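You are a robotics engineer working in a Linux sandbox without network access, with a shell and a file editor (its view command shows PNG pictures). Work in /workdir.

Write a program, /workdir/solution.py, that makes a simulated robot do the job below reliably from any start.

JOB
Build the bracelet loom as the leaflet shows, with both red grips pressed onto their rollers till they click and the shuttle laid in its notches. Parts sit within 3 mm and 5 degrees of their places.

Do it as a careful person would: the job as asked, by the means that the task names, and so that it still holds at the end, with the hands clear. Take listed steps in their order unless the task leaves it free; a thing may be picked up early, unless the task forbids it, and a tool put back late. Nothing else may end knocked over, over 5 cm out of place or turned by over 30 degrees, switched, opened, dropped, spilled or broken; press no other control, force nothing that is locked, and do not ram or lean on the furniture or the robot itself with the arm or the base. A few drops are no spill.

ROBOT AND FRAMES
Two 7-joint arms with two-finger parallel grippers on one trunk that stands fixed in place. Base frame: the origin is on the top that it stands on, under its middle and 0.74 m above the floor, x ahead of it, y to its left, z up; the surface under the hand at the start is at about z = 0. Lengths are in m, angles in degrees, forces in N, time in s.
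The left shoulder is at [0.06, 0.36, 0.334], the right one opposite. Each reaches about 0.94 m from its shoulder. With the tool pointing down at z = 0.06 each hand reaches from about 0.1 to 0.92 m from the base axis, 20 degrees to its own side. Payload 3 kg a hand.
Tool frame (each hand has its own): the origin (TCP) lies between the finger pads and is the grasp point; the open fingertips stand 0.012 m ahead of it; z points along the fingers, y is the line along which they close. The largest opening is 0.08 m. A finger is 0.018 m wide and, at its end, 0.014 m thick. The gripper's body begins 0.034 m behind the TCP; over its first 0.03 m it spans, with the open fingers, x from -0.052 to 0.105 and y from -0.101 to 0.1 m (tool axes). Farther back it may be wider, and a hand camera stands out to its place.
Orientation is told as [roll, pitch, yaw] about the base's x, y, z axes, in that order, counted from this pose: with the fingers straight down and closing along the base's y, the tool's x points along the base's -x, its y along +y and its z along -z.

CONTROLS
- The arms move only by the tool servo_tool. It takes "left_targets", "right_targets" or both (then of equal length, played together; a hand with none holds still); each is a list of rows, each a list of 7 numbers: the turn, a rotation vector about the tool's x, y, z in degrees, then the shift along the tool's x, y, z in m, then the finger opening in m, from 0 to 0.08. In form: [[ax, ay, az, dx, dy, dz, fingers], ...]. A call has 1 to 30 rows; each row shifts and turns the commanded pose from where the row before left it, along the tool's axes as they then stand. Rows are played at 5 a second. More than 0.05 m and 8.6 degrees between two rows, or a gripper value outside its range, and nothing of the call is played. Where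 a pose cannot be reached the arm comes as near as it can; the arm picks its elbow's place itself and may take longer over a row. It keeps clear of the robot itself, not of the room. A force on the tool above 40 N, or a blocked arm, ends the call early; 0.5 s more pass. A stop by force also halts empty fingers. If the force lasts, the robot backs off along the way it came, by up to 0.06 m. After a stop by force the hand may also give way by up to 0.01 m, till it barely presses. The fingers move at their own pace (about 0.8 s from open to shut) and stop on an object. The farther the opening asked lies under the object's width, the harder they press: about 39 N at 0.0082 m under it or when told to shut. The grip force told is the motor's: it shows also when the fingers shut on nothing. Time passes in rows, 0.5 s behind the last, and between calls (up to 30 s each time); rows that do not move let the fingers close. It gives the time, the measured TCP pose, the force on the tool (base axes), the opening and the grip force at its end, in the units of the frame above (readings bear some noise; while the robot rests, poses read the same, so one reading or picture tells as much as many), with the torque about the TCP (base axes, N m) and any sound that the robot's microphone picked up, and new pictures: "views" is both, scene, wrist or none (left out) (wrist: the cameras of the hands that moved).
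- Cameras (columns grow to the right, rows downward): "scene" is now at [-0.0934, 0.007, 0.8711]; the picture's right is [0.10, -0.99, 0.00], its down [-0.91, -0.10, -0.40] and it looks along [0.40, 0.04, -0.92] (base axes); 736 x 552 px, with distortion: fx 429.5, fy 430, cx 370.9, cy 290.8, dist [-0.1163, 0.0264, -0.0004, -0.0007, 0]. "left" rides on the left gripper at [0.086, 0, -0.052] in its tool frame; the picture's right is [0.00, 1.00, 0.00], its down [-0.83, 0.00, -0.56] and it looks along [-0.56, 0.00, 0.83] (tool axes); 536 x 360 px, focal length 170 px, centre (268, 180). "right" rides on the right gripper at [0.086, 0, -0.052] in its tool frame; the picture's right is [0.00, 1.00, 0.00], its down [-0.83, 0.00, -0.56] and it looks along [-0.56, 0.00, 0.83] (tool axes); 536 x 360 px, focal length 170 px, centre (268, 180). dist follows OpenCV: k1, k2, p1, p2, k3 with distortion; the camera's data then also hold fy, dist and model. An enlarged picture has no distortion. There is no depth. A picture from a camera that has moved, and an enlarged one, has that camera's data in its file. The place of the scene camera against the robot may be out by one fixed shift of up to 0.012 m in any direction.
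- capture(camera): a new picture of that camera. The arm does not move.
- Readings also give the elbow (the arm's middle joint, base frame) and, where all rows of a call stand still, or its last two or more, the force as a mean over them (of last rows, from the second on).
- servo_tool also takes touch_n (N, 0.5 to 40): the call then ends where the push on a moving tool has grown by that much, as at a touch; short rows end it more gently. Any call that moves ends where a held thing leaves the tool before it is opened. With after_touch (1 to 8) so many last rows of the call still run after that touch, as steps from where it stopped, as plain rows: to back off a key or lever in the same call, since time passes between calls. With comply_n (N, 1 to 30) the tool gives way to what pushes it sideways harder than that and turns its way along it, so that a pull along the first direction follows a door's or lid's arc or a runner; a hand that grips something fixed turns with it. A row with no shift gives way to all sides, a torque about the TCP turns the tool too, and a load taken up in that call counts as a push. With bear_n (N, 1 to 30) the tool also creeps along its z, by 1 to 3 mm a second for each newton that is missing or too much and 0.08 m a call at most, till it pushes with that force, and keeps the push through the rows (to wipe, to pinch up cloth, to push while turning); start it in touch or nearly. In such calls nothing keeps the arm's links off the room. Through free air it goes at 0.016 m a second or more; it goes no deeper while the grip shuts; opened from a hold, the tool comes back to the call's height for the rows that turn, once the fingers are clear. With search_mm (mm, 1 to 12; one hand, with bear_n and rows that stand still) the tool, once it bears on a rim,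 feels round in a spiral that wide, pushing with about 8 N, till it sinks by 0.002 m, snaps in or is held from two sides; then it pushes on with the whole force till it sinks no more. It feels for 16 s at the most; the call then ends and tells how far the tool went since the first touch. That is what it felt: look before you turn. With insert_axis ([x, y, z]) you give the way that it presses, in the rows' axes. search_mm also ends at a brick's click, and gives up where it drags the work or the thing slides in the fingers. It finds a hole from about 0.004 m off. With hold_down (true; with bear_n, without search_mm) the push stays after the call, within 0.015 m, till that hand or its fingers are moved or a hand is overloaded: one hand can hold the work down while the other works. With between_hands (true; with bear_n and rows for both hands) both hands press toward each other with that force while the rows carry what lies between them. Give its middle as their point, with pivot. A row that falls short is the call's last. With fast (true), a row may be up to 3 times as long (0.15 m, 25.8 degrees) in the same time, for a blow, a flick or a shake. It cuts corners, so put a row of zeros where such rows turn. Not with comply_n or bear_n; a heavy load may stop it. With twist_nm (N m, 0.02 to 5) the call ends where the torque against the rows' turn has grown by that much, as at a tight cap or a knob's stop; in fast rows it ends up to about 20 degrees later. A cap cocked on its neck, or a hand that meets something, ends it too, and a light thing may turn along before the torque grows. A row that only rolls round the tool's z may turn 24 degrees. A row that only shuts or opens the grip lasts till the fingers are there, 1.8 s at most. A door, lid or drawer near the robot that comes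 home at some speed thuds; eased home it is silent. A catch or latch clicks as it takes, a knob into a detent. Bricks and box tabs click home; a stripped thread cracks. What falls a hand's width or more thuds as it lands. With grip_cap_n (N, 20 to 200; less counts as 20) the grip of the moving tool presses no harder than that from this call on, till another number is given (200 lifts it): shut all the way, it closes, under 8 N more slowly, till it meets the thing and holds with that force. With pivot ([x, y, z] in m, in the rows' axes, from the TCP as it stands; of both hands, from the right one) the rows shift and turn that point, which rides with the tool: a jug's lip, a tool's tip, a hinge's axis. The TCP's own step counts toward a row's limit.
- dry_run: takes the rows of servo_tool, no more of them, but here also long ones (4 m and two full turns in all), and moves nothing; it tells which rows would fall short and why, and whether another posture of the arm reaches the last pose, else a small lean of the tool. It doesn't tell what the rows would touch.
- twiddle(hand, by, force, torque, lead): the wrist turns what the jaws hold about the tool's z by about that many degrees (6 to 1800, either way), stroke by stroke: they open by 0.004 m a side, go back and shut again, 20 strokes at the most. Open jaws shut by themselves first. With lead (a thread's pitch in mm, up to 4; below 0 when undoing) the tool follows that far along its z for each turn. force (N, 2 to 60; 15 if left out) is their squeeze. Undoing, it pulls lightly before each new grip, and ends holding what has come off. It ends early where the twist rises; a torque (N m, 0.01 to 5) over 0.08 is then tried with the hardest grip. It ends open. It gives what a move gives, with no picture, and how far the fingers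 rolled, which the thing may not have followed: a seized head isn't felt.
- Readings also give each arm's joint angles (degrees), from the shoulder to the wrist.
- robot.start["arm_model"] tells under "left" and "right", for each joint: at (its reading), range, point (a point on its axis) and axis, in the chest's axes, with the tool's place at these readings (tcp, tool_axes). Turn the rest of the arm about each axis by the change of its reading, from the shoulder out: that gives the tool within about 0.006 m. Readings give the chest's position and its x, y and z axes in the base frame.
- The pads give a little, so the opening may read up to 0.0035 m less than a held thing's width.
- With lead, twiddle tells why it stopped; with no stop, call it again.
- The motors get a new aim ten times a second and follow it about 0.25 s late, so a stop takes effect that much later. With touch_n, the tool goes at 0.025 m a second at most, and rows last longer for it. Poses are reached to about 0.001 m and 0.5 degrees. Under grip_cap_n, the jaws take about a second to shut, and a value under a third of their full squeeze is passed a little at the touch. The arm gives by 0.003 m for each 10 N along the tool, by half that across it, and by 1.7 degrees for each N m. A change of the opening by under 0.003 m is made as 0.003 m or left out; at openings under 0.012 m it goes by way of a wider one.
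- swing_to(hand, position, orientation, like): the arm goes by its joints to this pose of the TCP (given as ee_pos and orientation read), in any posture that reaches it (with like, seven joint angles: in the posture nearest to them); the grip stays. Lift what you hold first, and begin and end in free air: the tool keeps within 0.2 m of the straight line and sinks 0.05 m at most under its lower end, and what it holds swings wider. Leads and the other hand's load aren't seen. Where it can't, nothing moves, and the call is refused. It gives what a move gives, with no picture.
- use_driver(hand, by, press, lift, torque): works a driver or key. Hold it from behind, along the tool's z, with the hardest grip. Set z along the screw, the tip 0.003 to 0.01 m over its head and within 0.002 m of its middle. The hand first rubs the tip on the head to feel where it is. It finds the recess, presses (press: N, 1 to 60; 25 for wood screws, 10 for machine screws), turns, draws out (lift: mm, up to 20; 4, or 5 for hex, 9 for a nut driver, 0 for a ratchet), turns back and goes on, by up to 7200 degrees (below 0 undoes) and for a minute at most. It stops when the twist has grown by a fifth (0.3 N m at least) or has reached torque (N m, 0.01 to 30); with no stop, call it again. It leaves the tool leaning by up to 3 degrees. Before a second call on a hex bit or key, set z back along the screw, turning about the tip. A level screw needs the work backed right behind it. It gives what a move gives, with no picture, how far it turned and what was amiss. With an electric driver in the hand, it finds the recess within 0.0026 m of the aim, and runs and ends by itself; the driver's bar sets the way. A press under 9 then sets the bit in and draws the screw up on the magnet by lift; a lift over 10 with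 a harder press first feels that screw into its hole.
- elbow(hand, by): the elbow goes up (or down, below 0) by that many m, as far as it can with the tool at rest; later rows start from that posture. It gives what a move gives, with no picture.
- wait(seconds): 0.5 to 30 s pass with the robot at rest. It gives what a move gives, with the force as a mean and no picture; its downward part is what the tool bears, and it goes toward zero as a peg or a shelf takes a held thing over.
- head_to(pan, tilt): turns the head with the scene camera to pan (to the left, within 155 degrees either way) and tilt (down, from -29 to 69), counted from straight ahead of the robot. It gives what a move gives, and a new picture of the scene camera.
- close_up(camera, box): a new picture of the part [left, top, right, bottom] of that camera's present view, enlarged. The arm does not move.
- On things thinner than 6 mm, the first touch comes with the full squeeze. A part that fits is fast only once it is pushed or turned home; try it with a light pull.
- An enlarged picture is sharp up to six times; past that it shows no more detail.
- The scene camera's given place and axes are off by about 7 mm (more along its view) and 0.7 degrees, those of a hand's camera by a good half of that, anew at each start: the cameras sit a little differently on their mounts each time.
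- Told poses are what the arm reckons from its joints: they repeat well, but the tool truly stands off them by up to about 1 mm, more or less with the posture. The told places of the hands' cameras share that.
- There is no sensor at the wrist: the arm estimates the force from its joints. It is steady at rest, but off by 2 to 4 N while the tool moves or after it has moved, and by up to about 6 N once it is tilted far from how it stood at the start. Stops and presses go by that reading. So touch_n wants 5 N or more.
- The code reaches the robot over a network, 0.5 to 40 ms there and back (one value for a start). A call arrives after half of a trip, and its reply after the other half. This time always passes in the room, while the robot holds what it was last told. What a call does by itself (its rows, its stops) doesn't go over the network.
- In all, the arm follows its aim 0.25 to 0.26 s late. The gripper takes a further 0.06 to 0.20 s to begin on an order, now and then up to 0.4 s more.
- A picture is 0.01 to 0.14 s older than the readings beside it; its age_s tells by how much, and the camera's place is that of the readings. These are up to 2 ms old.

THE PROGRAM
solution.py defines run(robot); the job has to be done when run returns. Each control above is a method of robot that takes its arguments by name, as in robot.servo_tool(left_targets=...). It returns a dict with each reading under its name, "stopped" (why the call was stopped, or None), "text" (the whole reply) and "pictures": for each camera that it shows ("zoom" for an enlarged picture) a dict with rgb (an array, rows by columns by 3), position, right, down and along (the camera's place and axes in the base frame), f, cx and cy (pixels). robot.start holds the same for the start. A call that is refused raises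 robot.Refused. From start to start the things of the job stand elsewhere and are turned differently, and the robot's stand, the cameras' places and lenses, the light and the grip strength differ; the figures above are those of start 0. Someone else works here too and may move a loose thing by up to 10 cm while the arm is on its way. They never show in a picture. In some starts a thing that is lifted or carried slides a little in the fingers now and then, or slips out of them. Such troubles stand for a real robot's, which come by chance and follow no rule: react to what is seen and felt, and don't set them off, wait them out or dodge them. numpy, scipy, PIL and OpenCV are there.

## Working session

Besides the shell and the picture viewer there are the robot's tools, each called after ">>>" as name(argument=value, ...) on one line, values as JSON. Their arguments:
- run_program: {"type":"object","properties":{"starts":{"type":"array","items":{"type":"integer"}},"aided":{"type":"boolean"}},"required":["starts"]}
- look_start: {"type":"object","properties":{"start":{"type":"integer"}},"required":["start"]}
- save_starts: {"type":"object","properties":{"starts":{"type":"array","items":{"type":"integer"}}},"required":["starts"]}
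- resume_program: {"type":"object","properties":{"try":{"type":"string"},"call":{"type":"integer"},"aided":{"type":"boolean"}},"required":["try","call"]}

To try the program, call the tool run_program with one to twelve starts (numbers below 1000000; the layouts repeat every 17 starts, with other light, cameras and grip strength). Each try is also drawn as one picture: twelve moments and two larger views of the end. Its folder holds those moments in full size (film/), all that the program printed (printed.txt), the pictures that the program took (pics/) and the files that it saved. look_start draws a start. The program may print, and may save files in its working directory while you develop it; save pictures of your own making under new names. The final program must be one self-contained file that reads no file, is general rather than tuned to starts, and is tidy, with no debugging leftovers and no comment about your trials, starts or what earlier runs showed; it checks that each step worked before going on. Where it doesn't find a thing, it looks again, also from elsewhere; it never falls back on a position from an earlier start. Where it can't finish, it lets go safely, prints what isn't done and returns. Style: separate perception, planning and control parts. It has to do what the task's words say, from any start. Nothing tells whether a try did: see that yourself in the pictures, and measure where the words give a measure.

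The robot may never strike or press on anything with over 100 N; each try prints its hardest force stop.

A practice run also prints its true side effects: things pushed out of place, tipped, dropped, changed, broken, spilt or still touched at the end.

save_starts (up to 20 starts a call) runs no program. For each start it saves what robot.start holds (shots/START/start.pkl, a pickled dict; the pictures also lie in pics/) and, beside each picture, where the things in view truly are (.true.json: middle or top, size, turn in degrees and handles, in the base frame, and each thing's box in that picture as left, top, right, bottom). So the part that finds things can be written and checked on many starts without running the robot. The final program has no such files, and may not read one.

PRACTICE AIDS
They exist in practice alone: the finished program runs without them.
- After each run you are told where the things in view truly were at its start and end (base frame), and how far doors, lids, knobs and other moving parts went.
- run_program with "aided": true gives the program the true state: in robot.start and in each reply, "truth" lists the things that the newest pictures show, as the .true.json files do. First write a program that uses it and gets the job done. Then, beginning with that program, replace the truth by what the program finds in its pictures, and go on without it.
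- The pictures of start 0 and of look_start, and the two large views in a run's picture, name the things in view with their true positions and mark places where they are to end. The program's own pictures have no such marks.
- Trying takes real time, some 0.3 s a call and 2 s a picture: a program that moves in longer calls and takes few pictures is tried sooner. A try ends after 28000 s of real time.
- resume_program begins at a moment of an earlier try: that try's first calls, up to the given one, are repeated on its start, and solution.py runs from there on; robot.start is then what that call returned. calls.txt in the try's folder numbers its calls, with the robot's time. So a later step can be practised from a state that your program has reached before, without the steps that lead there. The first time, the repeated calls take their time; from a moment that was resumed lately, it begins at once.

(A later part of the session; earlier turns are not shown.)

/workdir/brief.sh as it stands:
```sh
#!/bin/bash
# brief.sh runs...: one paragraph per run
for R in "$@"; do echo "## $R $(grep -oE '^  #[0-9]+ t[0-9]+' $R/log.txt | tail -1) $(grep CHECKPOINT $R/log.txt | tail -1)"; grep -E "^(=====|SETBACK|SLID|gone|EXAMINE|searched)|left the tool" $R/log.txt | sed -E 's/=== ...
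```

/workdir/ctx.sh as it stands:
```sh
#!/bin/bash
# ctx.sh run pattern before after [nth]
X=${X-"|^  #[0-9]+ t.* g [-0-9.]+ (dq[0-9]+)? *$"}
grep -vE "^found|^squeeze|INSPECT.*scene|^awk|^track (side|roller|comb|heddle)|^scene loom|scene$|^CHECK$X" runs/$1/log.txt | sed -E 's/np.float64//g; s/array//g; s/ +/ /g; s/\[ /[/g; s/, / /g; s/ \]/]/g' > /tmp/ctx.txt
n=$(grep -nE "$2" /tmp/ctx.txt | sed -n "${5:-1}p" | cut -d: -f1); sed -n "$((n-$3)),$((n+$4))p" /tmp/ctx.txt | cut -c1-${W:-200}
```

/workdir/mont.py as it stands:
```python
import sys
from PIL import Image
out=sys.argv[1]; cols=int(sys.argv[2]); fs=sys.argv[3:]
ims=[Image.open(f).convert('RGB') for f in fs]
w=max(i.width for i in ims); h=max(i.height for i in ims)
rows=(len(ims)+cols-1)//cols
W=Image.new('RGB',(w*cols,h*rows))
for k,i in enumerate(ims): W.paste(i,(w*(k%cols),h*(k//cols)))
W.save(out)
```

>>> run_program(starts=[1,2,3,5,7,11,15,16], aided=true)

```text
start 1: the program ran to its end; ended at 906 s after 654 calls; force stops 0; side effects: none; picture: runs/026_start1/film.png
truly, at the start (base frame, m): loom base middle [0.346, -0.077, 0.011], turned -94.0 degrees; loom side middle [0.421, 0.219, 0.04], turned -94.0 degrees; warp roller middle [0.302, -0.42, 0.013], turned -82.0 degrees; warp comb middle [0.342, -0.301, 0.022], turned -92.0 degrees; loom side middle [0.486, 0.215, 0.04], turned -94.0 degrees; warp roller middle [0.507, -0.443, 0.013], turned -97.0 degrees; warp comb middle [0.392, -0.303, 0.022], turned -92.0 degrees; heddle middle [0.447, -0.305, 0.042], turned -92.0 degrees; shuttle middle [0.206, 0.253, 0.009], turned 84.0 degrees; roller grip middle [0.419, -0.524, 0.011], turned -82.0 degrees; roller grip middle [0.223, -0.103, 0.011], turned 77.0 degrees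; leaflet middle [0.614, -0.157, 0.133], turned -87.0 degrees; parts rest middle [0.394, -0.303, 0.009], turned -92.0 degrees; parts rest middle [0.453, 0.217, 0.014], turned -94.0 degrees
truly, at the end (base frame, m): loom base middle [0.346, -0.077, 0.011], turned -94.0 degrees; loom side middle [0.302, -0.074, 0.044], turned 86.0 degrees; warp roller middle [0.361, 0.027, 0.057], turned 86.0 degrees; warp comb middle [0.342, -0.142, 0.074], turned -4.0 degrees; loom side middle [0.392, -0.08, 0.044], turned 86.0 degrees; warp roller middle [0.347, -0.182, 0.057], turned 86.0 degrees; warp comb middle [0.351, -0.012, 0.074], turned -4.0 degrees; heddle middle [0.345, -0.095, 0.066], turned -4.0 degrees; shuttle middle [0.349, -0.052, 0.074], turned 176.0 degrees; roller grip middle [0.403, -0.185, 0.057], turned 86.0 degrees; roller grip middle [0.417, 0.023, 0.057], turned 86.0 degrees; parts rest middle [0.394, -0.303, 0.009], turned -92.0 degrees
Setback: the left hand was stopped: stopped in row 4 (left hand): the held thing left the 
Setback: the right hand was stopped: stopped in row 5 (right hand): the held thing left th
Setback: the shuttle has slid in the fingers or its place has moved
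The loom is built.

start 2: the program ran to its end; ended at 742 s after 542 calls; force stops 0; side effects: none; picture: runs/026_start2/film.png
truly, at the start (base frame, m): loom base middle [0.311, 0.144, 0.011], turned 173.0 degrees; loom side middle [0.413, 0.439, 0.04], turned -100.0 degrees; warp roller middle [0.273, -0.238, 0.013], turned -91.0 degrees; warp comb middle [0.38, -0.12, 0.022], turned -100.0 degrees; loom side middle [0.477, 0.428, 0.04], turned -100.0 degrees; warp roller middle [0.411, -0.299, 0.013], turned -114.0 degrees; warp comb middle [0.43, -0.128, 0.022], turned -100.0 degrees; heddle middle [0.484, -0.137, 0.042], turned -100.0 degrees; shuttle middle [0.263, 0.34, 0.009], turned 38.0 degrees; roller grip middle [0.197, -0.045, 0.011], turned 17.0 degrees; roller grip middle [0.319, 0.018, 0.011], turned -22.0 degrees; leaflet middle [0.634, 0.15, 0.133], turned -90.0 degrees; parts rest middle [0.445, 0.434, 0.014], turned -100.0 degrees; parts rest middle [0.432, -0.129, 0.009], turned -100.0 degrees
truly, at the end (base frame, m): loom base middle [0.31, 0.144, 0.011], turned 173.0 degrees; loom side middle [0.304, 0.099, 0.044], turned -7.0 degrees; warp roller middle [0.413, 0.123, 0.057], turned -7.0 degrees; warp comb middle [0.374, 0.136, 0.074], turned -97.0 degrees; loom side middle [0.316, 0.189, 0.044], turned -7.0 degrees; warp roller middle [0.205, 0.15, 0.057], turned -7.0 degrees; warp comb middle [0.246, 0.153, 0.074], turned -97.0 degrees; heddle middle [0.292, 0.147, 0.066], turned -97.0 degrees; shuttle middle [0.334, 0.141, 0.074], turned 83.0 degrees; roller grip middle [0.198, 0.094, 0.057], turned 173.0 degrees; roller grip middle [0.406, 0.067, 0.057], turned 173.0 degrees; parts rest middle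 [0.445, 0.434, 0.014], turned -100.0 degrees
The loom is built.

start 3: the program ran to its end; ended at 805 s after 584 calls; force stops 0; side effects: none; picture: runs/026_start3/film.png
truly, at the start (base frame, m): loom base middle [0.233, 0.06, 0.011], turned 76.0 degrees; loom side middle [0.418, 0.403, 0.04], turned -100.0 degrees; warp roller middle [0.413, -0.329, 0.013], turned -80.0 degrees; warp comb middle [0.322, -0.223, 0.022], turned -86.0 degrees; loom side middle [0.483, 0.392, 0.04], turned -100.0 degrees; warp roller middle [0.301, -0.42, 0.013], turned -70.0 degrees; warp comb middle [0.372, -0.219, 0.022], turned -86.0 degrees; heddle middle [0.427, -0.216, 0.042], turned -86.0 degrees; shuttle middle [0.243, 0.286, 0.009], turned 146.0 degrees; roller grip middle [0.414, -0.086, 0.011], turned 111.0 degrees; roller grip middle [0.341, -0.499, 0.011], turned -50.0 degrees; leaflet middle [0.634, 0.05, 0.133], turned -90.0 degrees; parts rest middle [0.45, 0.397, 0.014], turned -100.0 degrees; parts rest middle [0.375, -0.219, 0.009], turned -86.0 degrees
truly, at the end (base frame, m): loom base middle [0.232, 0.062, 0.011], turned 77.0 degrees; loom side middle [0.276, 0.052, 0.044], turned 77.0 degrees; warp roller middle [0.216, -0.041, 0.057], turned 77.0 degrees; warp comb middle [0.218, -0.001, 0.074], turned 167.0 degrees; loom side middle [0.188, 0.073, 0.044], turned 77.0 degrees; warp roller middle [0.264, 0.163, 0.057], turned 77.0 degrees; warp comb middle [0.247, 0.126, 0.074], turned -13.0 degrees; heddle middle [0.228, 0.045, 0.066], turned -13.0 degrees; shuttle middle [0.238, 0.086, 0.074], turned -13.0 degrees; roller grip middle [0.271, -0.054, 0.057], turned -103.0 degrees; roller grip middle [0.318, 0.15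, 0.057], turned 77.0 degrees; parts rest middle [0.45, 0.397, 0.014], turned -100.0 degrees
Setback: the roller has slid in the fingers or its place has moved
Setback: the grip is not where it was
The loom is built.

start 5: the program ran to its end; ended at 874 s after 617 calls; force stops 0; side effects: none; picture: runs/026_start5/film.png
truly, at the start (base frame, m): loom base middle [0.369, 0.035, 0.011], turned -78.0 degrees; loom side middle [0.41, 0.343, 0.04], turned -97.0 degrees; warp roller middle [0.421, -0.325, 0.013], turned -87.0 degrees; warp comb middle [0.368, -0.221, 0.022], turned -86.0 degrees; loom side middle [0.475, 0.335, 0.04], turned -97.0 degrees; warp roller middle [0.405, -0.421, 0.013], turned -86.0 degrees; warp comb middle [0.418, -0.218, 0.022], turned -86.0 degrees; heddle middle [0.472, -0.214, 0.042], turned -86.0 degrees; shuttle middle [0.189, 0.043, 0.009], turned 32.0 degrees; roller grip middle [0.167, -0.203, 0.011], turned -143.0 degrees; roller grip middle [0.212, -0.312, 0.011], turned -16.0 degrees; leaflet middle [0.626, 0.046, 0.133], turned -89.0 degrees; parts rest middle [0.443, 0.339, 0.014], turned -97.0 degrees; parts rest middle [0.42, -0.218, 0.009], turned -86.0 degrees
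truly, at the end (base frame, m): loom base middle [0.372, 0.036, 0.011], turned -79.0 degrees; loom side middle [0.328, 0.028, 0.044], turned -80.0 degrees; warp roller middle [0.346, 0.137, 0.057], turned -79.0 degrees; warp comb middle [0.384, -0.029, 0.074], turned 10.0 degrees; loom side middle [0.416, 0.044, 0.044], turned -79.0 degrees; warp roller middle [0.384, -0.069, 0.057], turned -80.0 degrees; warp comb middle [0.36, 0.099, 0.074], turned -170.0 degrees; heddle middle [0.369, 0.054, 0.066], turned 10.0 degrees; shuttle middle [0.376, 0.011, 0.074], turned -169.0 degrees; roller grip middle [0.328, -0.079, 0.057], turned -80.0 degrees; roller grip middle [0.29, 0.127, 0.057], turned -79.0 degrees; parts rest middle [0.442, 0.339, 0.014], turned -97.0 degrees
Setback: the grip is not where it was
Setback: the left grip does not go in
Setback: the right arm was stopped: stopped (right hand): the held thing left the tool; th
The loom is built.

start 7: the program ran to its end; ended at 929 s after 670 calls; force stops 0; side effects: none; picture: runs/026_start7/film.png
truly, at the start (base frame, m): loom base middle [0.296, 0.09, 0.011], turned -83.0 degrees; loom side middle [0.372, 0.388, 0.04], turned -70.0 degrees; warp roller middle [0.318, -0.333, 0.013], turned -96.0 degrees; warp comb middle [0.39, -0.209, 0.022], turned -113.0 degrees; loom side middle [0.433, 0.411, 0.04], turned -70.0 degrees; warp roller middle [0.368, -0.382, 0.013], turned -90.0 degrees; warp comb middle [0.436, -0.228, 0.022], turned -113.0 degrees; heddle middle [0.486, -0.25, 0.042], turned -113.0 degrees; shuttle middle [0.219, 0.328, 0.009], turned 178.0 degrees; roller grip middle [0.442, -0.029, 0.011], turned 6.0 degrees; roller grip middle [0.251, -0.469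, 0.011], turned 146.0 degrees; leaflet middle [0.615, 0.062, 0.133], turned -88.0 degrees; parts rest middle [0.438, -0.229, 0.009], turned -113.0 degrees; parts rest middle [0.403, 0.4, 0.014], turned -70.0 degrees
truly, at the end (base frame, m): loom base middle [0.296, 0.089, 0.011], turned -83.0 degrees; loom side middle [0.341, 0.095, 0.044], turned 97.0 degrees; warp roller middle [0.316, -0.014, 0.057], turned 97.0 degrees; warp comb middle [0.304, 0.024, 0.074], turned -173.0 degrees; loom side middle [0.251, 0.084, 0.044], turned 97.0 degrees; warp roller middle [0.291, 0.194, 0.057], turned 97.0 degrees; warp comb middle [0.288, 0.153, 0.074], turned -173.0 degrees; heddle middle [0.299, 0.072, 0.066], turned -173.0 degrees; shuttle middle [0.293, 0.113, 0.074], turned 7.0 degrees; roller grip middle [0.372, -0.007, 0.057], turned -83.0 degrees; roller grip middle [0.347, 0.201, 0.057], turned -83.0 degrees; parts rest middle [0.402, 0.399, 0.014], turned -70.0 degrees
Setback: the left grip does not go in
Setback: the left grip does not go in
Setback: the left grip does not go in
The loom is built.

start 11: the program ran to its end; ended at 754 s after 552 calls; force stops 0; side effects: none; picture: runs/026_start11/film.png
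truly, at the start (base frame, m): loom base middle [0.325, 0.01, 0.011], turned 144.0 degrees; loom side middle [0.367, 0.366, 0.04], turned -102.0 degrees; warp roller middle [0.372, -0.325, 0.013], turned -99.0 degrees; warp comb middle [0.33, -0.217, 0.022], turned -91.0 degrees; loom side middle [0.43, 0.353, 0.04], turned -102.0 degrees; warp roller middle [0.32, -0.431, 0.013], turned -124.0 degrees; warp comb middle [0.38, -0.218, 0.022], turned -91.0 degrees; heddle middle [0.435, -0.22, 0.042], turned -91.0 degrees; shuttle middle [0.315, 0.183, 0.009], turned -4.0 degrees; roller grip middle [0.227, -0.326, 0.011], turned -165.0 degrees; roller grip middle [0.24, -0.199, 0.011], turned -48.0 degrees; leaflet middle [0.609, -0.055, 0.133], turned -91.0 degrees; parts rest middle [0.383, -0.219, 0.009], turned -91.0 degrees; parts rest middle [0.399, 0.36, 0.014], turned -102.0 degrees
truly, at the end (base frame, m): loom base middle [0.325, 0.01, 0.011], turned 144.0 degrees; loom side middle [0.299, -0.027, 0.044], turned -36.0 degrees; warp roller middle [0.406, -0.059, 0.057], turned -36.0 degrees; warp comb middle [0.273, 0.047, 0.074], turned -126.0 degrees; loom side middle [0.352, 0.046, 0.044], turned -36.0 degrees; warp roller middle [0.236, 0.065, 0.057], turned -36.0 degrees; warp comb middle [0.378, -0.029, 0.074], turned -126.0 degrees; heddle middle [0.311, 0.02, 0.066], turned -126.0 degrees; shuttle middle [0.345, -0.006, 0.074], turned 54.0 degrees; roller grip middle [0.373, -0.105, 0.057], turned -36.0 degrees; roller grip middle [0.203, 0.019, 0.057], turned 144.0 degrees; parts rest middle [0.399, 0.36, 0.014], turned -102.0 degrees
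The loom is built.

start 15: the program ran to its end; ended at 717 s after 537 calls; force stops 0; side effects: none; picture: runs/026_start15/film.png
truly, at the start (base frame, m): loom base middle [0.288, -0.049, 0.011], turned -15.0 degrees; loom side middle [0.36, 0.303, 0.04], turned -80.0 degrees; warp roller middle [0.484, -0.389, 0.013], turned -68.0 degrees; warp comb middle [0.381, -0.264, 0.022], turned -90.0 degrees; loom side middle [0.424, 0.314, 0.04], turned -80.0 degrees; warp roller middle [0.299, -0.515, 0.013], turned -98.0 degrees; warp comb middle [0.431, -0.264, 0.022], turned -90.0 degrees; heddle middle [0.486, -0.264, 0.042], turned -90.0 degrees; shuttle middle [0.261, 0.224, 0.009], turned -108.0 degrees; roller grip middle [0.208, -0.275, 0.011], turned 77.0 degrees; roller grip middle [0.286, -0.253, 0.011], turned -47.0 degrees; leaflet middle [0.622, -0.036, 0.133], turned -90.0 degrees; parts rest middle [0.434, -0.264, 0.009], turned -90.0 degrees; parts rest middle [0.392, 0.308, 0.014], turned -80.0 degrees
truly, at the end (base frame, m): loom base middle [0.288, -0.049, 0.011], turned -15.0 degrees; loom side middle [0.3, -0.005, 0.044], turned 165.0 degrees; warp roller middle [0.189, -0.014, 0.057], turned 165.0 degrees; warp comb middle [0.351, -0.066, 0.074], turned -105.0 degrees; loom side middle [0.276, -0.093, 0.044], turned 165.0 degrees; warp roller middle [0.391, -0.069, 0.057], turned 165.0 degrees; warp comb middle [0.225, -0.032, 0.074], turned -105.0 degrees; heddle middle [0.306, -0.053, 0.066], turned 75.0 degrees; shuttle middle [0.264, -0.043, 0.074], turned -105.0 degrees; roller grip middle [0.203, 0.04, 0.057], turned -15.0 degrees; roller grip middle [0.406, -0.015, 0.057], turned 165.0 degrees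; parts rest middle [0.392, 0.308, 0.014], turned -80.0 degrees; parts rest middle [0.433, -0.264, 0.009], turned -90.0 degrees
The loom is built.

start 16: the program ran to its end; ended at 188 s after 153 calls; force stops 0; side effects: none; picture: runs/026_start16/film.png
truly, at the start (base frame, m): loom base middle [0.374, 0.054, 0.011], turned -65.0 degrees; loom side middle [0.402, 0.383, 0.04], turned -67.0 degrees; warp roller middle [0.276, -0.326, 0.013], turned -87.0 degrees; warp comb middle [0.328, -0.181, 0.022], turned -95.0 degrees; loom side middle [0.462, 0.408, 0.04], turned -67.0 degrees; warp roller middle [0.265, -0.398, 0.013], turned -75.0 degrees; warp comb middle [0.378, -0.186, 0.022], turned -95.0 degrees; heddle middle [0.433, -0.19, 0.042], turned -95.0 degrees; shuttle middle [0.304, 0.406, 0.009], turned 94.0 degrees; roller grip middle [0.24, -0.222, 0.011], turned -26.0 degrees; roller grip middle [0.186, 0.059, 0.011], turned 147.0 degrees; leaflet middle [0.61, 0.019, 0.133], turned -91.0 degrees; parts rest middle [0.432, 0.396, 0.014], turned -67.0 degrees; parts rest middle [0.381, -0.186, 0.009], turned -95.0 degrees
truly, at the end (base frame, m): loom base middle [0.374, 0.054, 0.011], turned -65.0 degrees; loom side middle [0.43, 0.395, 0.034], turned -65.0 degrees; warp roller middle [0.276, -0.326, 0.013], turned -87.0 degrees; warp comb middle [0.328, -0.181, 0.022], turned -95.0 degrees; loom side middle [0.415, 0.073, 0.044], turned -65.0 degrees; warp roller middle [0.265, -0.398, 0.013], turned -75.0 degrees; warp comb middle [0.378, -0.186, 0.022], turned -95.0 degrees; heddle middle [0.433, -0.19, 0.042], turned -95.0 degrees; shuttle middle [0.304, 0.406, 0.009], turned 94.0 degrees; roller grip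 middle [0.24, -0.222, 0.011], turned -26.0 degrees; roller grip middle [0.186, 0.059, 0.011], turned 147.0 degrees; parts rest middle [0.432, 0.396, 0.014], turned -67.0 degrees
Setback: the left hand was stopped: stopped in row 5 (left hand): the held thing left the 
Setback: no side can be taken
Setback: no side can be taken
Setback: no side can be taken
Setback: no side can be taken
Setback: no side can be taken
Setback: no side can be taken
Setback: no side can be taken
Setback: no side can be taken
Setback: no side can be taken
Setback: no side can be taken
Setback: no side can be taken
Not done: the front side is not fitted; the left roller is not fitted; the right roller is not fitted; the left grip is not fitted; the right grip is not fitted; the left comb is not fitted; the right comb is not fitted; the heddle is not fitted; the shuttle is not fitted
```

```bash
cd /workdir && W=70 ./brief.sh runs/026_*
```

```text
## runs/026_start1   #654 t905 CHECKPOINT 640 cpu 170
back side left 0.6;DROP#76;SETBACK the left hand was stopped: stopped in row 4 (left hand): the h;back side left 0.6;front side left 0.6;left roller right 0.7;right roller right 3.2 lean 15;left grip right 10.1 lean 55;left grip right 0.6;squeeze left grip 1.1;right grip right 15.1 lean 35;right grip left 1.3;SLID;squeeze right grip 1.2;left comb left 2.3;right comb right 2.4;heddle right 0.1;shuttle right 3.6;DROP#581;SETBACK the right hand was stopped: stopped in row 5 (right hand): the;shuttle right 3.5;SLID;SETBACK the shuttle has slid in the fingers or its place has moved;
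## runs/026_start11   #552 t754 CHECKPOINT 538 cpu 150
back side left 0.1;front side right 1.2 lean 15;right roller left 1.2;left roller right 2.1 lean 15;right grip left 7.2 lean 35;squeeze right grip 0.9;left grip right 10.1 lean 55;squeeze left grip 1.4;left comb left 2.1;right comb right 2.2;heddle right 0.2;shuttle left 3.6;
## runs/026_start15   #537 t717 CHECKPOINT 523 cpu 151
back side left 0.2;front side right 0.6;left roller right 2.4 lean 15;right roller right 2.8;left grip right 6.1 lean 35;squeeze left grip 0.8;right grip right 6.0 lean 45;squeeze right grip 2.8;left comb right 2.0;right comb right 2.3;heddle right 0.8 lean 15;shuttle right 1.6;
## runs/026_start16   #119 t170 CHECKPOINT 152 cpu 77
back side left 0.1;front side left 0.2;DROP#116;SETBACK the left hand was stopped: stopped in row 5 (left hand): the h;SETBACK no side can be taken;SETBACK no side can be taken;SETBACK no side can be taken;SETBACK no side can be taken;SETBACK no side can be taken;SETBACK no side can be taken;SETBACK no side can be taken;SETBACK no side can be taken;SETBACK no side can be taken;SETBACK no side can be taken;SETBACK no side can be taken;
## runs/026_start2   #542 t741 CHECKPOINT 528 cpu 130
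front side left 0.1;back side left 0.7 lean 15;left roller right 0.4;right roller left 0.4;right grip left 6.5 lean 35;squeeze right grip 0.6;left grip left 6.7 lean 45;squeeze left grip 2.4;right comb right 1.9;left comb right 2.3;heddle right 0.3;shuttle right 2.3;
## runs/026_start3   #584 t804 CHECKPOINT 570 cpu 146
front side left 0.2;searched -1.06;back side left 1.9 lean 15;left roller right 1.7;SLID;SETBACK the roller has slid in the fingers or its place has moved;right roller right 3.7 lean 15;SLID;right grip right 5.8 lean 45;SETBACK the grip is not where it was;right grip right 5.8 lean 45;squeeze right grip 1.8;left grip right 5.8 lean 45;squeeze left grip 1.7;left comb left 2.2;right comb right 2.4;EXAMINE right roller 0.86 [ 0.92 -0.06 -0.33 13.13 0.19 -0.17];heddle right 0.2;shuttle right 3.1;
## runs/026_start5   #617 t873 CHECKPOINT 603 cpu 194
back side left 0.1;front side left 0.1;right roller right 0.2;left roller right 0.9;right grip left 7.1 lean 35;SETBACK the grip is not where it was;right grip left 7.0 lean 35;squeeze right grip 1.0;left grip right 8.6 lean 45;SETBACK the left grip does not go in;squeeze left grip 1.4;right comb right 2.0;left comb left 2.4;heddle right 0.2;shuttle right 1.5;DROP#558;SETBACK the right arm was stopped: stopped (right hand): the held thin;shuttle right 1.5;
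## runs/026_start7   #670 t929 CHECKPOINT 656 cpu 167
back side left 0.7;front side left 1.3 lean 15;left roller left 0.7;right roller right 2.0 lean 15;left grip right 6.3 lean 55;SETBACK the left grip does not go in;squeeze right grip 1.3;left grip left 10.5;left grip left 6.6 lean 55;SETBACK the left grip does not go in;SETBACK the left grip does not go in;squeeze left grip 2.2;left comb right 1.9;right comb right 2.3;heddle right 0.2;shuttle right 3.5;shuttle left 3.6;
```

```bash
cd /workdir && X="" W=230 ./ctx.sh 026_start16 "left the tool" 8 22; ls runs/026_start16 runs/026_start16/film; ls runs/026_start16/pics | tail -5
```

```text
 #109 view 54 left
confirm side 0.96 [-0.21 -0.14 0. 0. 0. 0.03]
 #110 t158.0 servo_tool left 3 [0.4023 0.3836 0.0868] [0.2 -0.3 -67.4] F [-1.1 -0.6 -0.5] M [-0.12 -0.06 0.08] g 0.0338 
 #111 t159.8 servo_tool left 2 {'touch_n': 7} [0.4021 0.3835 0.0536] [0.1 -0.3 -67.4] F [-1.7 0.3 0.4] M [-0.33 -0.3 0.16] g 0.0338 
 #112 t160.9 servo_tool left 3 [0.402 0.3835 0.0538] [0.1 -0.3 -67.4] F [-1.7 0.3 0.3] M [-0.32 -0.3 0.16] g 0.0338 
 #113 t162.2 servo_tool left 2 [0.402 0.3835 0.0538] [0.1 -0.3 -67.4] F [-1.6 0.5 0.6] M [-0.29 -0.28 0.17] g 0.0119 
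 #114 t163.1 servo_tool left 2 [0.402 0.3835 0.0538] [0.1 -0.3 -67.4] F [-1.7 0.3 0.6] M [-0.36 -0.32 0.19] g 0.0119 
 #115 t164.4 servo_tool left 1 {'touch_n': 14} [0.4021 0.3838 0.0739] [0.1 -0.2 -67.4] F [-1.7 0.4 -1.6] M [-0.17 -0.11 -0.15] g 0.0119 
 #116 t166.1 servo_tool left 5 [0.4017 0.3837 0.1242] [0.2 -0.3 -67.4] F [-0.6 1.2 0.2] M [-0.34 -0.12 -0.27] g 0.0 STOP stopped in row 5 (left hand): the held thing left the tool; the commanded pose is now the measured one 
SETBACK the left hand was stopped: stopped in row 5 (left hand): the held thing left the tool; the commanded pose is now the measured one
 #118 t169.1 servo_tool left 2 {'touch_n': 14} [0.4017 0.3836 0.1604] [0.1 -0.2 -67.4] F [-0.8 0.3 0.1] M [-0.17 -0.05 -0.1] g 0.0 
 #119 t170.9 swing_to left 0 [0.4182 0.4361 0.4137] [0.0 -0.1 -33.3] F [-0.8 -0.1 0.2] M [-0.22 0.02 0.06] g 0.0 dq1 
scene seats 0.95
SETBACK no side can be taken
scene seats 0.95
SETBACK no side can be taken
scene seats 0.95
SETBACK no side can be taken
scene seats 0.95
SETBACK no side can be taken
scene seats 0.94
SETBACK no side can be taken
scene seats 0.94
SETBACK no side can be taken
scene seats 0.94
SETBACK no side can be taken
scene seats 0.94
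SETBACK no side can be taken
scene seats 0.95
SETBACK no side can be taken
scene seats 0.95
runs/026_start16:
calls.txt
ck104.pkl
ck122.pkl
ck125.pkl
ck128.pkl
ck131.pkl
ck134.pkl
ck137.pkl
ck140.pkl
ck143.pkl
ck146.pkl
ck149.pkl
ck152.pkl
ck63.pkl
film
film.png
log.txt
o022.jpg
o024.jpg
o040.jpg
o041.jpg
o042.jpg
o043.jpg
o044.jpg
o045.jpg
o046.jpg
o047.jpg
o048.jpg
o049.jpg
o050.jpg
o053.jpg
o054.jpg
pics
printed.txt
solution.py
views.pkl
worlds.pkl

runs/026_start16/film:
00_0s.png
01_12s.png
02_34s.png
03_50s.png
04_67s.png
05_115s.png
06_137s.png
07_161s.png
08_174s.png
09_180s.png
10_184s.png
11_188s.png
167_scene.png
169_zoom.json
169_zoom.png
170_scene.json
170_scene.png
```

```bash
cd /workdir && grep -n "^found\|view" runs/026_start16/log.txt | sed -n 55,75p; cat sheet.sh; ls runs/026_start16/pics | grep png | tail -40 | tr '\n' ' '
```

```text
77:found comb 0.89 [ 328.61 -181.73    6.      0.      0.     85.11]
78:  #62 view 38 scene
79:found comb 0.89 [ 378.31 -186.01    6.      0.      0.     85.12]
80:  #63 view 39 scene
81:found heddle 0.95 [ 433.12 -190.7     6.      0.      0.     85.08]
92:  #67 view 40 left
95:  #69 view 41 left
104:  #77 view 42 left
112:  #84 view 43 left
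113:  #85 view 44 right
118:  #88 view 45 left
119:  #89 view 46 right
124:  #92 view 47 left
125:  #93 view 48 right
133:  #99 view 49 left
134:  #100 view 50 right
140:  #103 view 51 scene
143:  #104 view 52 scene
147:  #107 view 53 left
150:  #109 view 54 left
162:  #120 view 55 scene
#!/bin/bash
# sheet.sh cols files...
python /workdir/mont.py /tmp/a.png "$@"; python -c "
from PIL import Image; i=Image.open('/tmp/a.png'); w=min(i.width,${PX:-1600}); i.resize((w,int(w*i.height/i.width)),Image.LANCZOS).save('/tmp/a.png')"
072_zoom.png 073_zoom.png 078_zoom.png 080_zoom.png 090_zoom.png 098_zoom.png 099_zoom.png 102_zoom.png 103_zoom.png 107_zoom.png 108_zoom.png 115_zoom.png 116_zoom.png 119_zoom.png 120_scene.png 123_zoom.png 125_zoom.png 138_zoom.png 139_scene.png 140_zoom.png 142_zoom.png 143_scene.png 145_zoom.png 146_scene.png 148_zoom.png 149_scene.png 151_zoom.png 152_scene.png 154_zoom.png 155_scene.png 157_zoom.png 158_scene.png 160_zoom.png 161_scene.png 163_zoom.png 164_scene.png 166_zoom.png 167_scene.png 169_zoom.png 170_scene.png 
```

```bash
cd /workdir && sed -n 160,175p runs/026_start16/log.txt | cut -c1-200; P=runs/026_start16/pics; PX=1400 ./sheet.sh 2 $P/139_scene.png $P/140_zoom.png
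```

```text
  #118 t169.1 servo_tool left 2 {'touch_n': 14} [0.4017, 0.3836, 0.1604] [0.1, -0.2, -67.4] F [-0.8, 0.3, 0.1] M [-0.17, -0.05, -0.1] g 0.0   
  #119 t170.9 swing_to left 0  [0.4182, 0.4361, 0.4137] [0.0, -0.1, -33.3] F [-0.8, -0.1, 0.2] M [-0.22, 0.02, 0.06] g 0.0 dq1  
  #120 view 55 scene
scene loom [0.97] [-0.06  0.06 -0.42  0.02  0.   -0.  ]
scene seats 0.95
  #121 view 56 scene
  #122 view 57 scene
found side 0.98 [426.78 399.03   6.   -79.22  50.8  -50.8 ]
CHECKPOINT 122 cpu 73
SETBACK no side can be taken
  #124 view 58 scene
scene loom [0.97] [-0.   -0.02 -0.44  0.02  0.    0.  ]
scene seats 0.95
  #125 view 59 scene
CHECKPOINT 125 cpu 74
SETBACK no side can be taken
```

View /tmp/a.png

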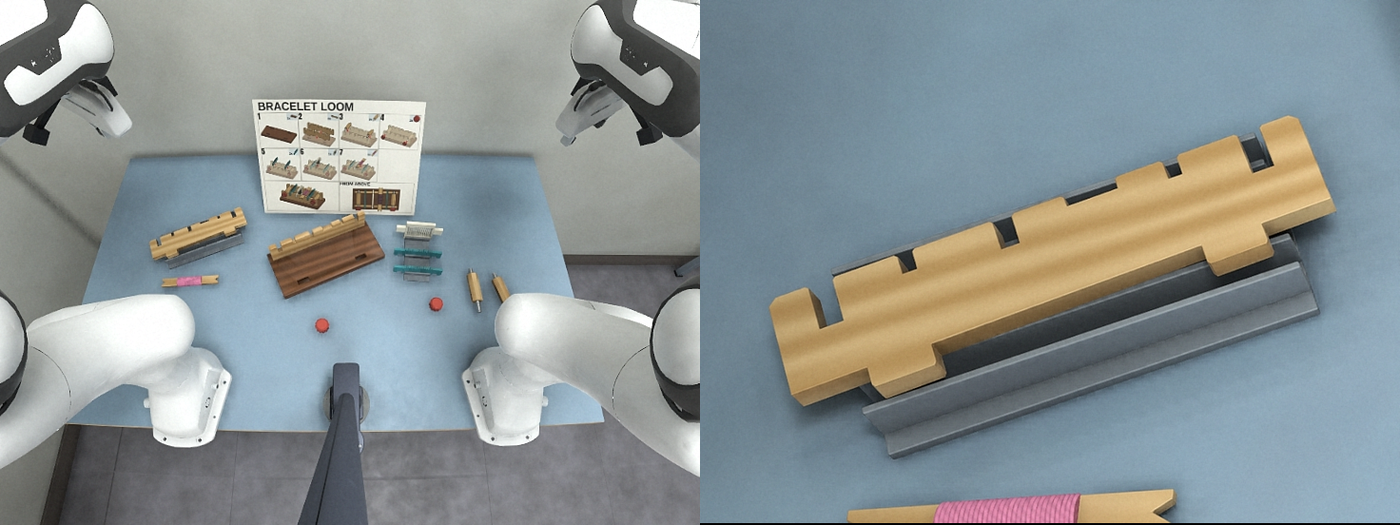

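```bash
cd /workdir && for n in 1 2 3; do X="" W=210 ./ctx.sh 026_start7 "does not go in" 14 1 $n | grep -v "view\|^CHECK"; echo; done;  X="" W=210 ./ctx.sh 026_start5 "does not go in" 14 5 | grep -v "view\|^CHECK"
```

```text
track grip (0.7 ([1.85 0.38 -1.31 -0.01 0.06 -0.01])) (0.72 ([2.5  0.46 -1.79 -0.03 0.04 -0.03])) (0.69 ([3.28 0.48 -1.81 -0.  -2.95 -0.02]))
 #248 t351.5 servo_tool right 1 {'touch_n': 10.5} [0.3976 -0.0039 0.0615] [-0.1 -35.0 -173.0] F [0.3 -0.3 -0.3] M [0.33 0.1 0.08] g 0.0322 
 #249 t352.6 servo_tool right 3 [0.3977 -0.0039 0.0614] [-0.1 -35.0 -173.0] F [0.4 -0.3 -0.4] M [0.31 0.11 0.07] g 0.0322 
loom 0.79 base [0.13 0. -0.3 0.02 0. -0.] play [0.93 -0.46 -0.92 -0.04 0.06 0.18]
track grip (0.81 ([0.49 0.32 -0.49 -0.  0.01 -0.01])) (0.82 ([0.44 0.32 -0.45 -0.  -0.14 -0.])) (0.73 ([2.59 0.32 -1.67 -0.01 -2.57 -0.03]))
 #252 t354.4 servo_tool right 3 [0.3977 -0.0039 0.0614] [-0.1 -35.0 -173.0] F [0.4 -0.2 -0.4] M [0.33 0.11 0.09] g 0.0322 
 #253 t356.5 servo_tool right 8 {'touch_n': 7} [0.3828 -0.0054 0.0611] [-0.1 -35.0 -173.0] F [0.4 -1.1 1.3] M [0.33 -0.06 -0.08] g 0.0322 
loom 0.83 base [-0.2 2.97 0.09 0.01 -0.02 -0.07] play [-1.82 0.15 -1.06 0.07 0.02 0.12]
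slipped [0.091 -4.817 -0.638]
 #256 t358.4 servo_tool right 1 {'touch_n': 14} [0.4076 -0.0024 0.061] [-0.1 -35.0 -172.9] F [-1.0 -2.5 1.2] M [0.26 -0.19 -0.05] g 0.0322 
SETBACK the left grip does not go in
 #258 t363.9 servo_tool right 4 {'touch_n': 14} [0.408 -0.0018 0.1602] [-0.1 -35.0 -173.0] F [1.4 -1.3 0.0] M [0.09 0.12 0.01] g 0.0322 

track grip (0.79 ([0.47 -0.81 -0.47 0.01 0.  0.])) (0.79 ([0.49 -0.8  -0.48 0.01 -0.07 -0.02])) (0.79 ([0.49 -0.8  -0.48 0.01 -0.07 -0.02]))
 #378 t533.6 servo_tool left 1 {'touch_n': 10.5} [0.3984 -0.0033 0.0614] [0.0 -35.1 -173.0] F [0.9 2.4 0.8] M [-0.21 -0.03 0.14] g 0.0322 
 #379 t534.7 servo_tool left 3 [0.3983 -0.0035 0.0624] [0.0 -35.1 -173.0] F [0.6 3.1 1.9] M [-0.31 -0.18 0.25] g 0.0322 
loom 0.86 base [-0.85 -2.17 -0.12 0. -0.01 -0.1] play [-1.01 0.05 -0.08 0. -0.11 -0.02]
track grip (0.71 ([0.89 -0.73 -0.59 0.01 0.08 -0.])) (0.75 ([0.86 -0.76 -0.69 0.02 1.73 -0.01])) (0.72 ([2.04 -0.77 -1.17 0.01 -3.09 0.02]))
 #382 t536.6 servo_tool left 3 [0.3994 -0.0043 0.062] [0.0 -35.1 -173.0] F [0.7 3.2 1.7] M [-0.3 -0.14 0.14] g 0.0322 
 #383 t538.8 servo_tool left 8 {'touch_n': 7} [0.3839 -0.0065 0.0621] [0.1 -35.1 -173.0] F [0.9 3.6 0.9] M [-0.37 -0.06 0.21] g 0.0322 
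loom 0.87 base [0.26 5.82 0.51 -0.01 -0.04 0.23] play [2.41 1.01 -0.08 0.07 0.22 0.02]
slipped [-0.521 -7.13 -0.175]
 #386 t540.8 servo_tool left 1 {'touch_n': 14} [0.4089 -0.0034 0.0616] [0.0 -35.1 -173.0] F [-1.3 1.7 0.6] M [-0.25 -0.32 0.16] g 0.0322 
SETBACK the left grip does not go in
 #388 t546.2 servo_tool left 4 {'touch_n': 14} [0.4087 -0.0034 0.1599] [0.1 -35.1 -173.0] F [-1.2 2.4 -0.5] M [-0.13 -0.21 0.11] g 0.0322 

track grip (0.81 ([0.23 -0.71 -0.22 0.01 0.07 -0.01])) (0.81 ([0.21 -0.72 -0.22 0.02 0.21 -0.02])) (0.81 ([0.21 -0.72 -0.22 0.02 0.21 -0.02]))
 #403 t567.6 servo_tool left 1 {'touch_n': 10.5} [0.398 -0.0042 0.0614] [-0.2 -35.1 -172.7] F [0.8 2.9 1.0] M [-0.33 -0.08 0.21] g 0.0322 
 #404 t568.7 servo_tool left 3 [0.3981 -0.0041 0.0614] [-0.2 -35.1 -172.7] F [0.7 2.9 1.0] M [-0.32 -0.09 0.22] g 0.0322 
loom 0.83 base [0.33 -0.01 0.09 -0. 0. -0.03] play [0.62 0.2 1.48 -0.01 0.01 0.08]
track grip (0.77 ([0.14 -0.72 -0.15 0.01 0.14 -0.])) (0.76 ([0.13 -0.8  -0.26 0.04 1.07 0.06])) (0.76 ([0.13 -0.8  -0.26 0.04 1.06 0.06]))
 #407 t570.7 servo_tool left 3 [0.3972 -0.0041 0.0614] [-0.2 -35.1 -172.7] F [0.0 2.4 1.2] M [-0.28 -0.15 0.19] g 0.0322 
 #408 t572.8 servo_tool left 8 {'touch_n': 7} [0.3824 -0.006 0.062] [-0.2 -35.1 -172.7] F [0.7 2.4 1.1] M [-0.26 -0.15 0.17] g 0.0322 
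loom 0.86 base [-0.84 3.49 0.5 -0.01 -0.06 0.33] play [2.05 0.98 0.04 0.05 0.28 -0.05]
slipped [0.349 -5.094 -0.165]
 #411 t574.9 servo_tool left 1 {'touch_n': 14} [0.4072 -0.003 0.0616] [-0.2 -35.1 -172.7] F [-1.7 3.1 2.1] M [-0.38 -0.31 0.24] g 0.0322 
SETBACK the left grip does not go in
 #413 t580.4 servo_tool left 4 {'touch_n': 14} [0.4067 -0.0028 0.1602] [-0.1 -35.5 -173.2] F [-1.4 2.9 0.0] M [-0.31 -0.2 0.1] g 0.0322 

 #342 t500.0 servo_tool right 1 {'touch_n': 10.5} [0.2618 0.1178 0.0609] [39.3 -37.9 -14.9] F [1.5 1.8 -1.9] M [-0.13 -0.14 0.24] g 0.0322 
 #343 t501.2 servo_tool right 3 [0.2614 0.1179 0.0611] [39.3 -37.9 -14.8] F [1.4 1.9 -1.9] M [-0.15 -0.15 0.22] g 0.0322 
loom 0.86 base [-0.25 -0.37 0.4 -0. -0.01 0.02] play [2.06 0.31 -1.21 0.14 0.12 -0.06]
track grip (0.77 ([-1.32 -0.81 1.38 0.01 0.04 0.01])) (0.76 ([-1.44 -0.78 1.39 0.01 0.45 0.01])) (0.76 ([-1.44 -0.78 1.39 0.01 0.44 0.01]))
 #346 t503.2 servo_tool right 3 [0.2613 0.1188 0.0607] [39.3 -37.9 -14.8] F [1.8 1.8 -1.9] M [-0.05 -0.11 0.21] g 0.0322 
 #347 t504.1 servo_tool right 2 [0.2624 0.1189 0.0618] [39.3 -37.9 -14.8] F [2.0 2.1 -2.2] M [-0.07 -0.07 0.22] g 0.0322 
 #348 t506.3 servo_tool right 8 {'touch_n': 7} [0.2772 0.1218 0.0618] [39.3 -37.9 -14.9] F [2.6 1.9 -2.5] M [0.19 0.02 0.33] g 0.0322 
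loom 0.89 base [0.09 2.53 0.09 -0.02 -0.01 -1.08] play [1.57 -0. 0.27 0.22 0.22 0.27]
slipped [1.2 -6.077 0.576]
 #351 t508.4 servo_tool right 1 {'touch_n': 14} [0.2524 0.1166 0.062] [39.3 -37.9 -14.8] F [2.4 1.0 -1.4] M [0.12 0.11 0.18] g 0.0322 
SETBACK the left grip does not go in
 #353 t513.9 servo_tool right 4 {'touch_n': 14} [0.2518 0.1164 0.1598] [39.3 -37.9 -14.8] F [2.7 0.6 -1.6] M [0.09 0.17 0.44] g 0.0322 
 #354 t517.1 swing_to left 0 [0.4188 0.4361 0.4131] [-0.1 0.2 -32.9] F [-1.0 0.3 -1.1] M [0.01 0.0 -0.11] g 0.08 dq1 
 #355 t521.9 swing_to right 0 [0.3522 -0.2157 0.3518] [22.6 39.4 154.0] F [0.9 1.8 -2.6] M [-0.13 0.28 0.1] g 0.0322 dq0 
 #356 t523.8 swing_to right 0 [0.4183 -0.4368 0.4138] [0.2 0.0 32.9] F [0.6 1.2 -1.0] M [-0.1 0.17 0.02] g 0.0319 dq1 
scene seats 0.92 0.96 0.9 0.92 0.87
```

```bash
cd /workdir && grep -h "^slipped" runs/026*/log.txt runs/025*/log.txt | tr '\n' ' ' | sed 's/slipped//g; s/  */ /g'; echo; for r in 3 5; do W=210 ./ctx.sh 026_start$r "grip is not where" 4 1; grep -A8 "grip is not where" runs/026_start$r/log.txt | grep found; done
```

```text
 [ 0.454 -1.073 0.328] [ 0.101 -1.052 0.014] [-0.345 -1.277 0.119] [ 0.907 -0.303 -0.101] [-0.212 -2.164 -1.331] [-0.311 -1.843 -0.086] [-0.277 -1.121 0.084] [-0.057 -1.667 0.145] [-1.056 -4.29 -0.641] [-0.525 -0.744 0.241] [ 0.312 -1.357 0.161] [ 1.2 -6.077 0.576] [ 0.12 -1.417 0.598] [ 0.091 -4.817 -0.638] [-0.285 -4.227 -0.748] [-0.521 -7.13 -0.175] [ 0.349 -5.094 -0.165] [ 0.79 -1.947 -0.063] [-0.489 -1.743 -0.073] [-0.276 -1.352 -0.18 ] [ 0.211 -1.395 -0.083] [ 0.292 -0.796 0.625] [ 0.172 -3.817 -1.878] [ 0.141 -1.643 -0.266] [-0.01 -1.896 -0.071] [-0.671 -1.92 0.266] [-0.203 -2.03 0.073] [-0.183 -0.944 0.705] [-0.679 -1.761 -0.322] [ 1.439 -9.132 0.466] [ 0.29 -0.641 0.216] [ 0.722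 -2.643 0.04 ] 
confirm grip 0.83 [0. 0.38 0.23 -0.21 0. 0.]
 #239 view 98 right
confirm grip 0.0 [0. -0.05 -0.43 0. 0. -0.]
identified 0.0 [-9.4 -4.7 -2.91 10.28 -72.43 -53.69]
SETBACK the grip is not where it was
scene seats 0.88 0.95 0.88 0.94
found grip 0.8 [ 387.83 -559.44    7.    -19.04   88.53   19.04]
confirm grip 0.88 [0. 1. 0.87 -1.52 0. 0.]
 #235 view 93 left
confirm grip 0.0 [-0. -0.19 -5.32 0. 0. -0.]
identified 0.04 [-9.4 -20.6 -40.2 6.79 39.03 81.18]
SETBACK the grip is not where it was
scene seats 0.96 0.96 0.89 0.93
```

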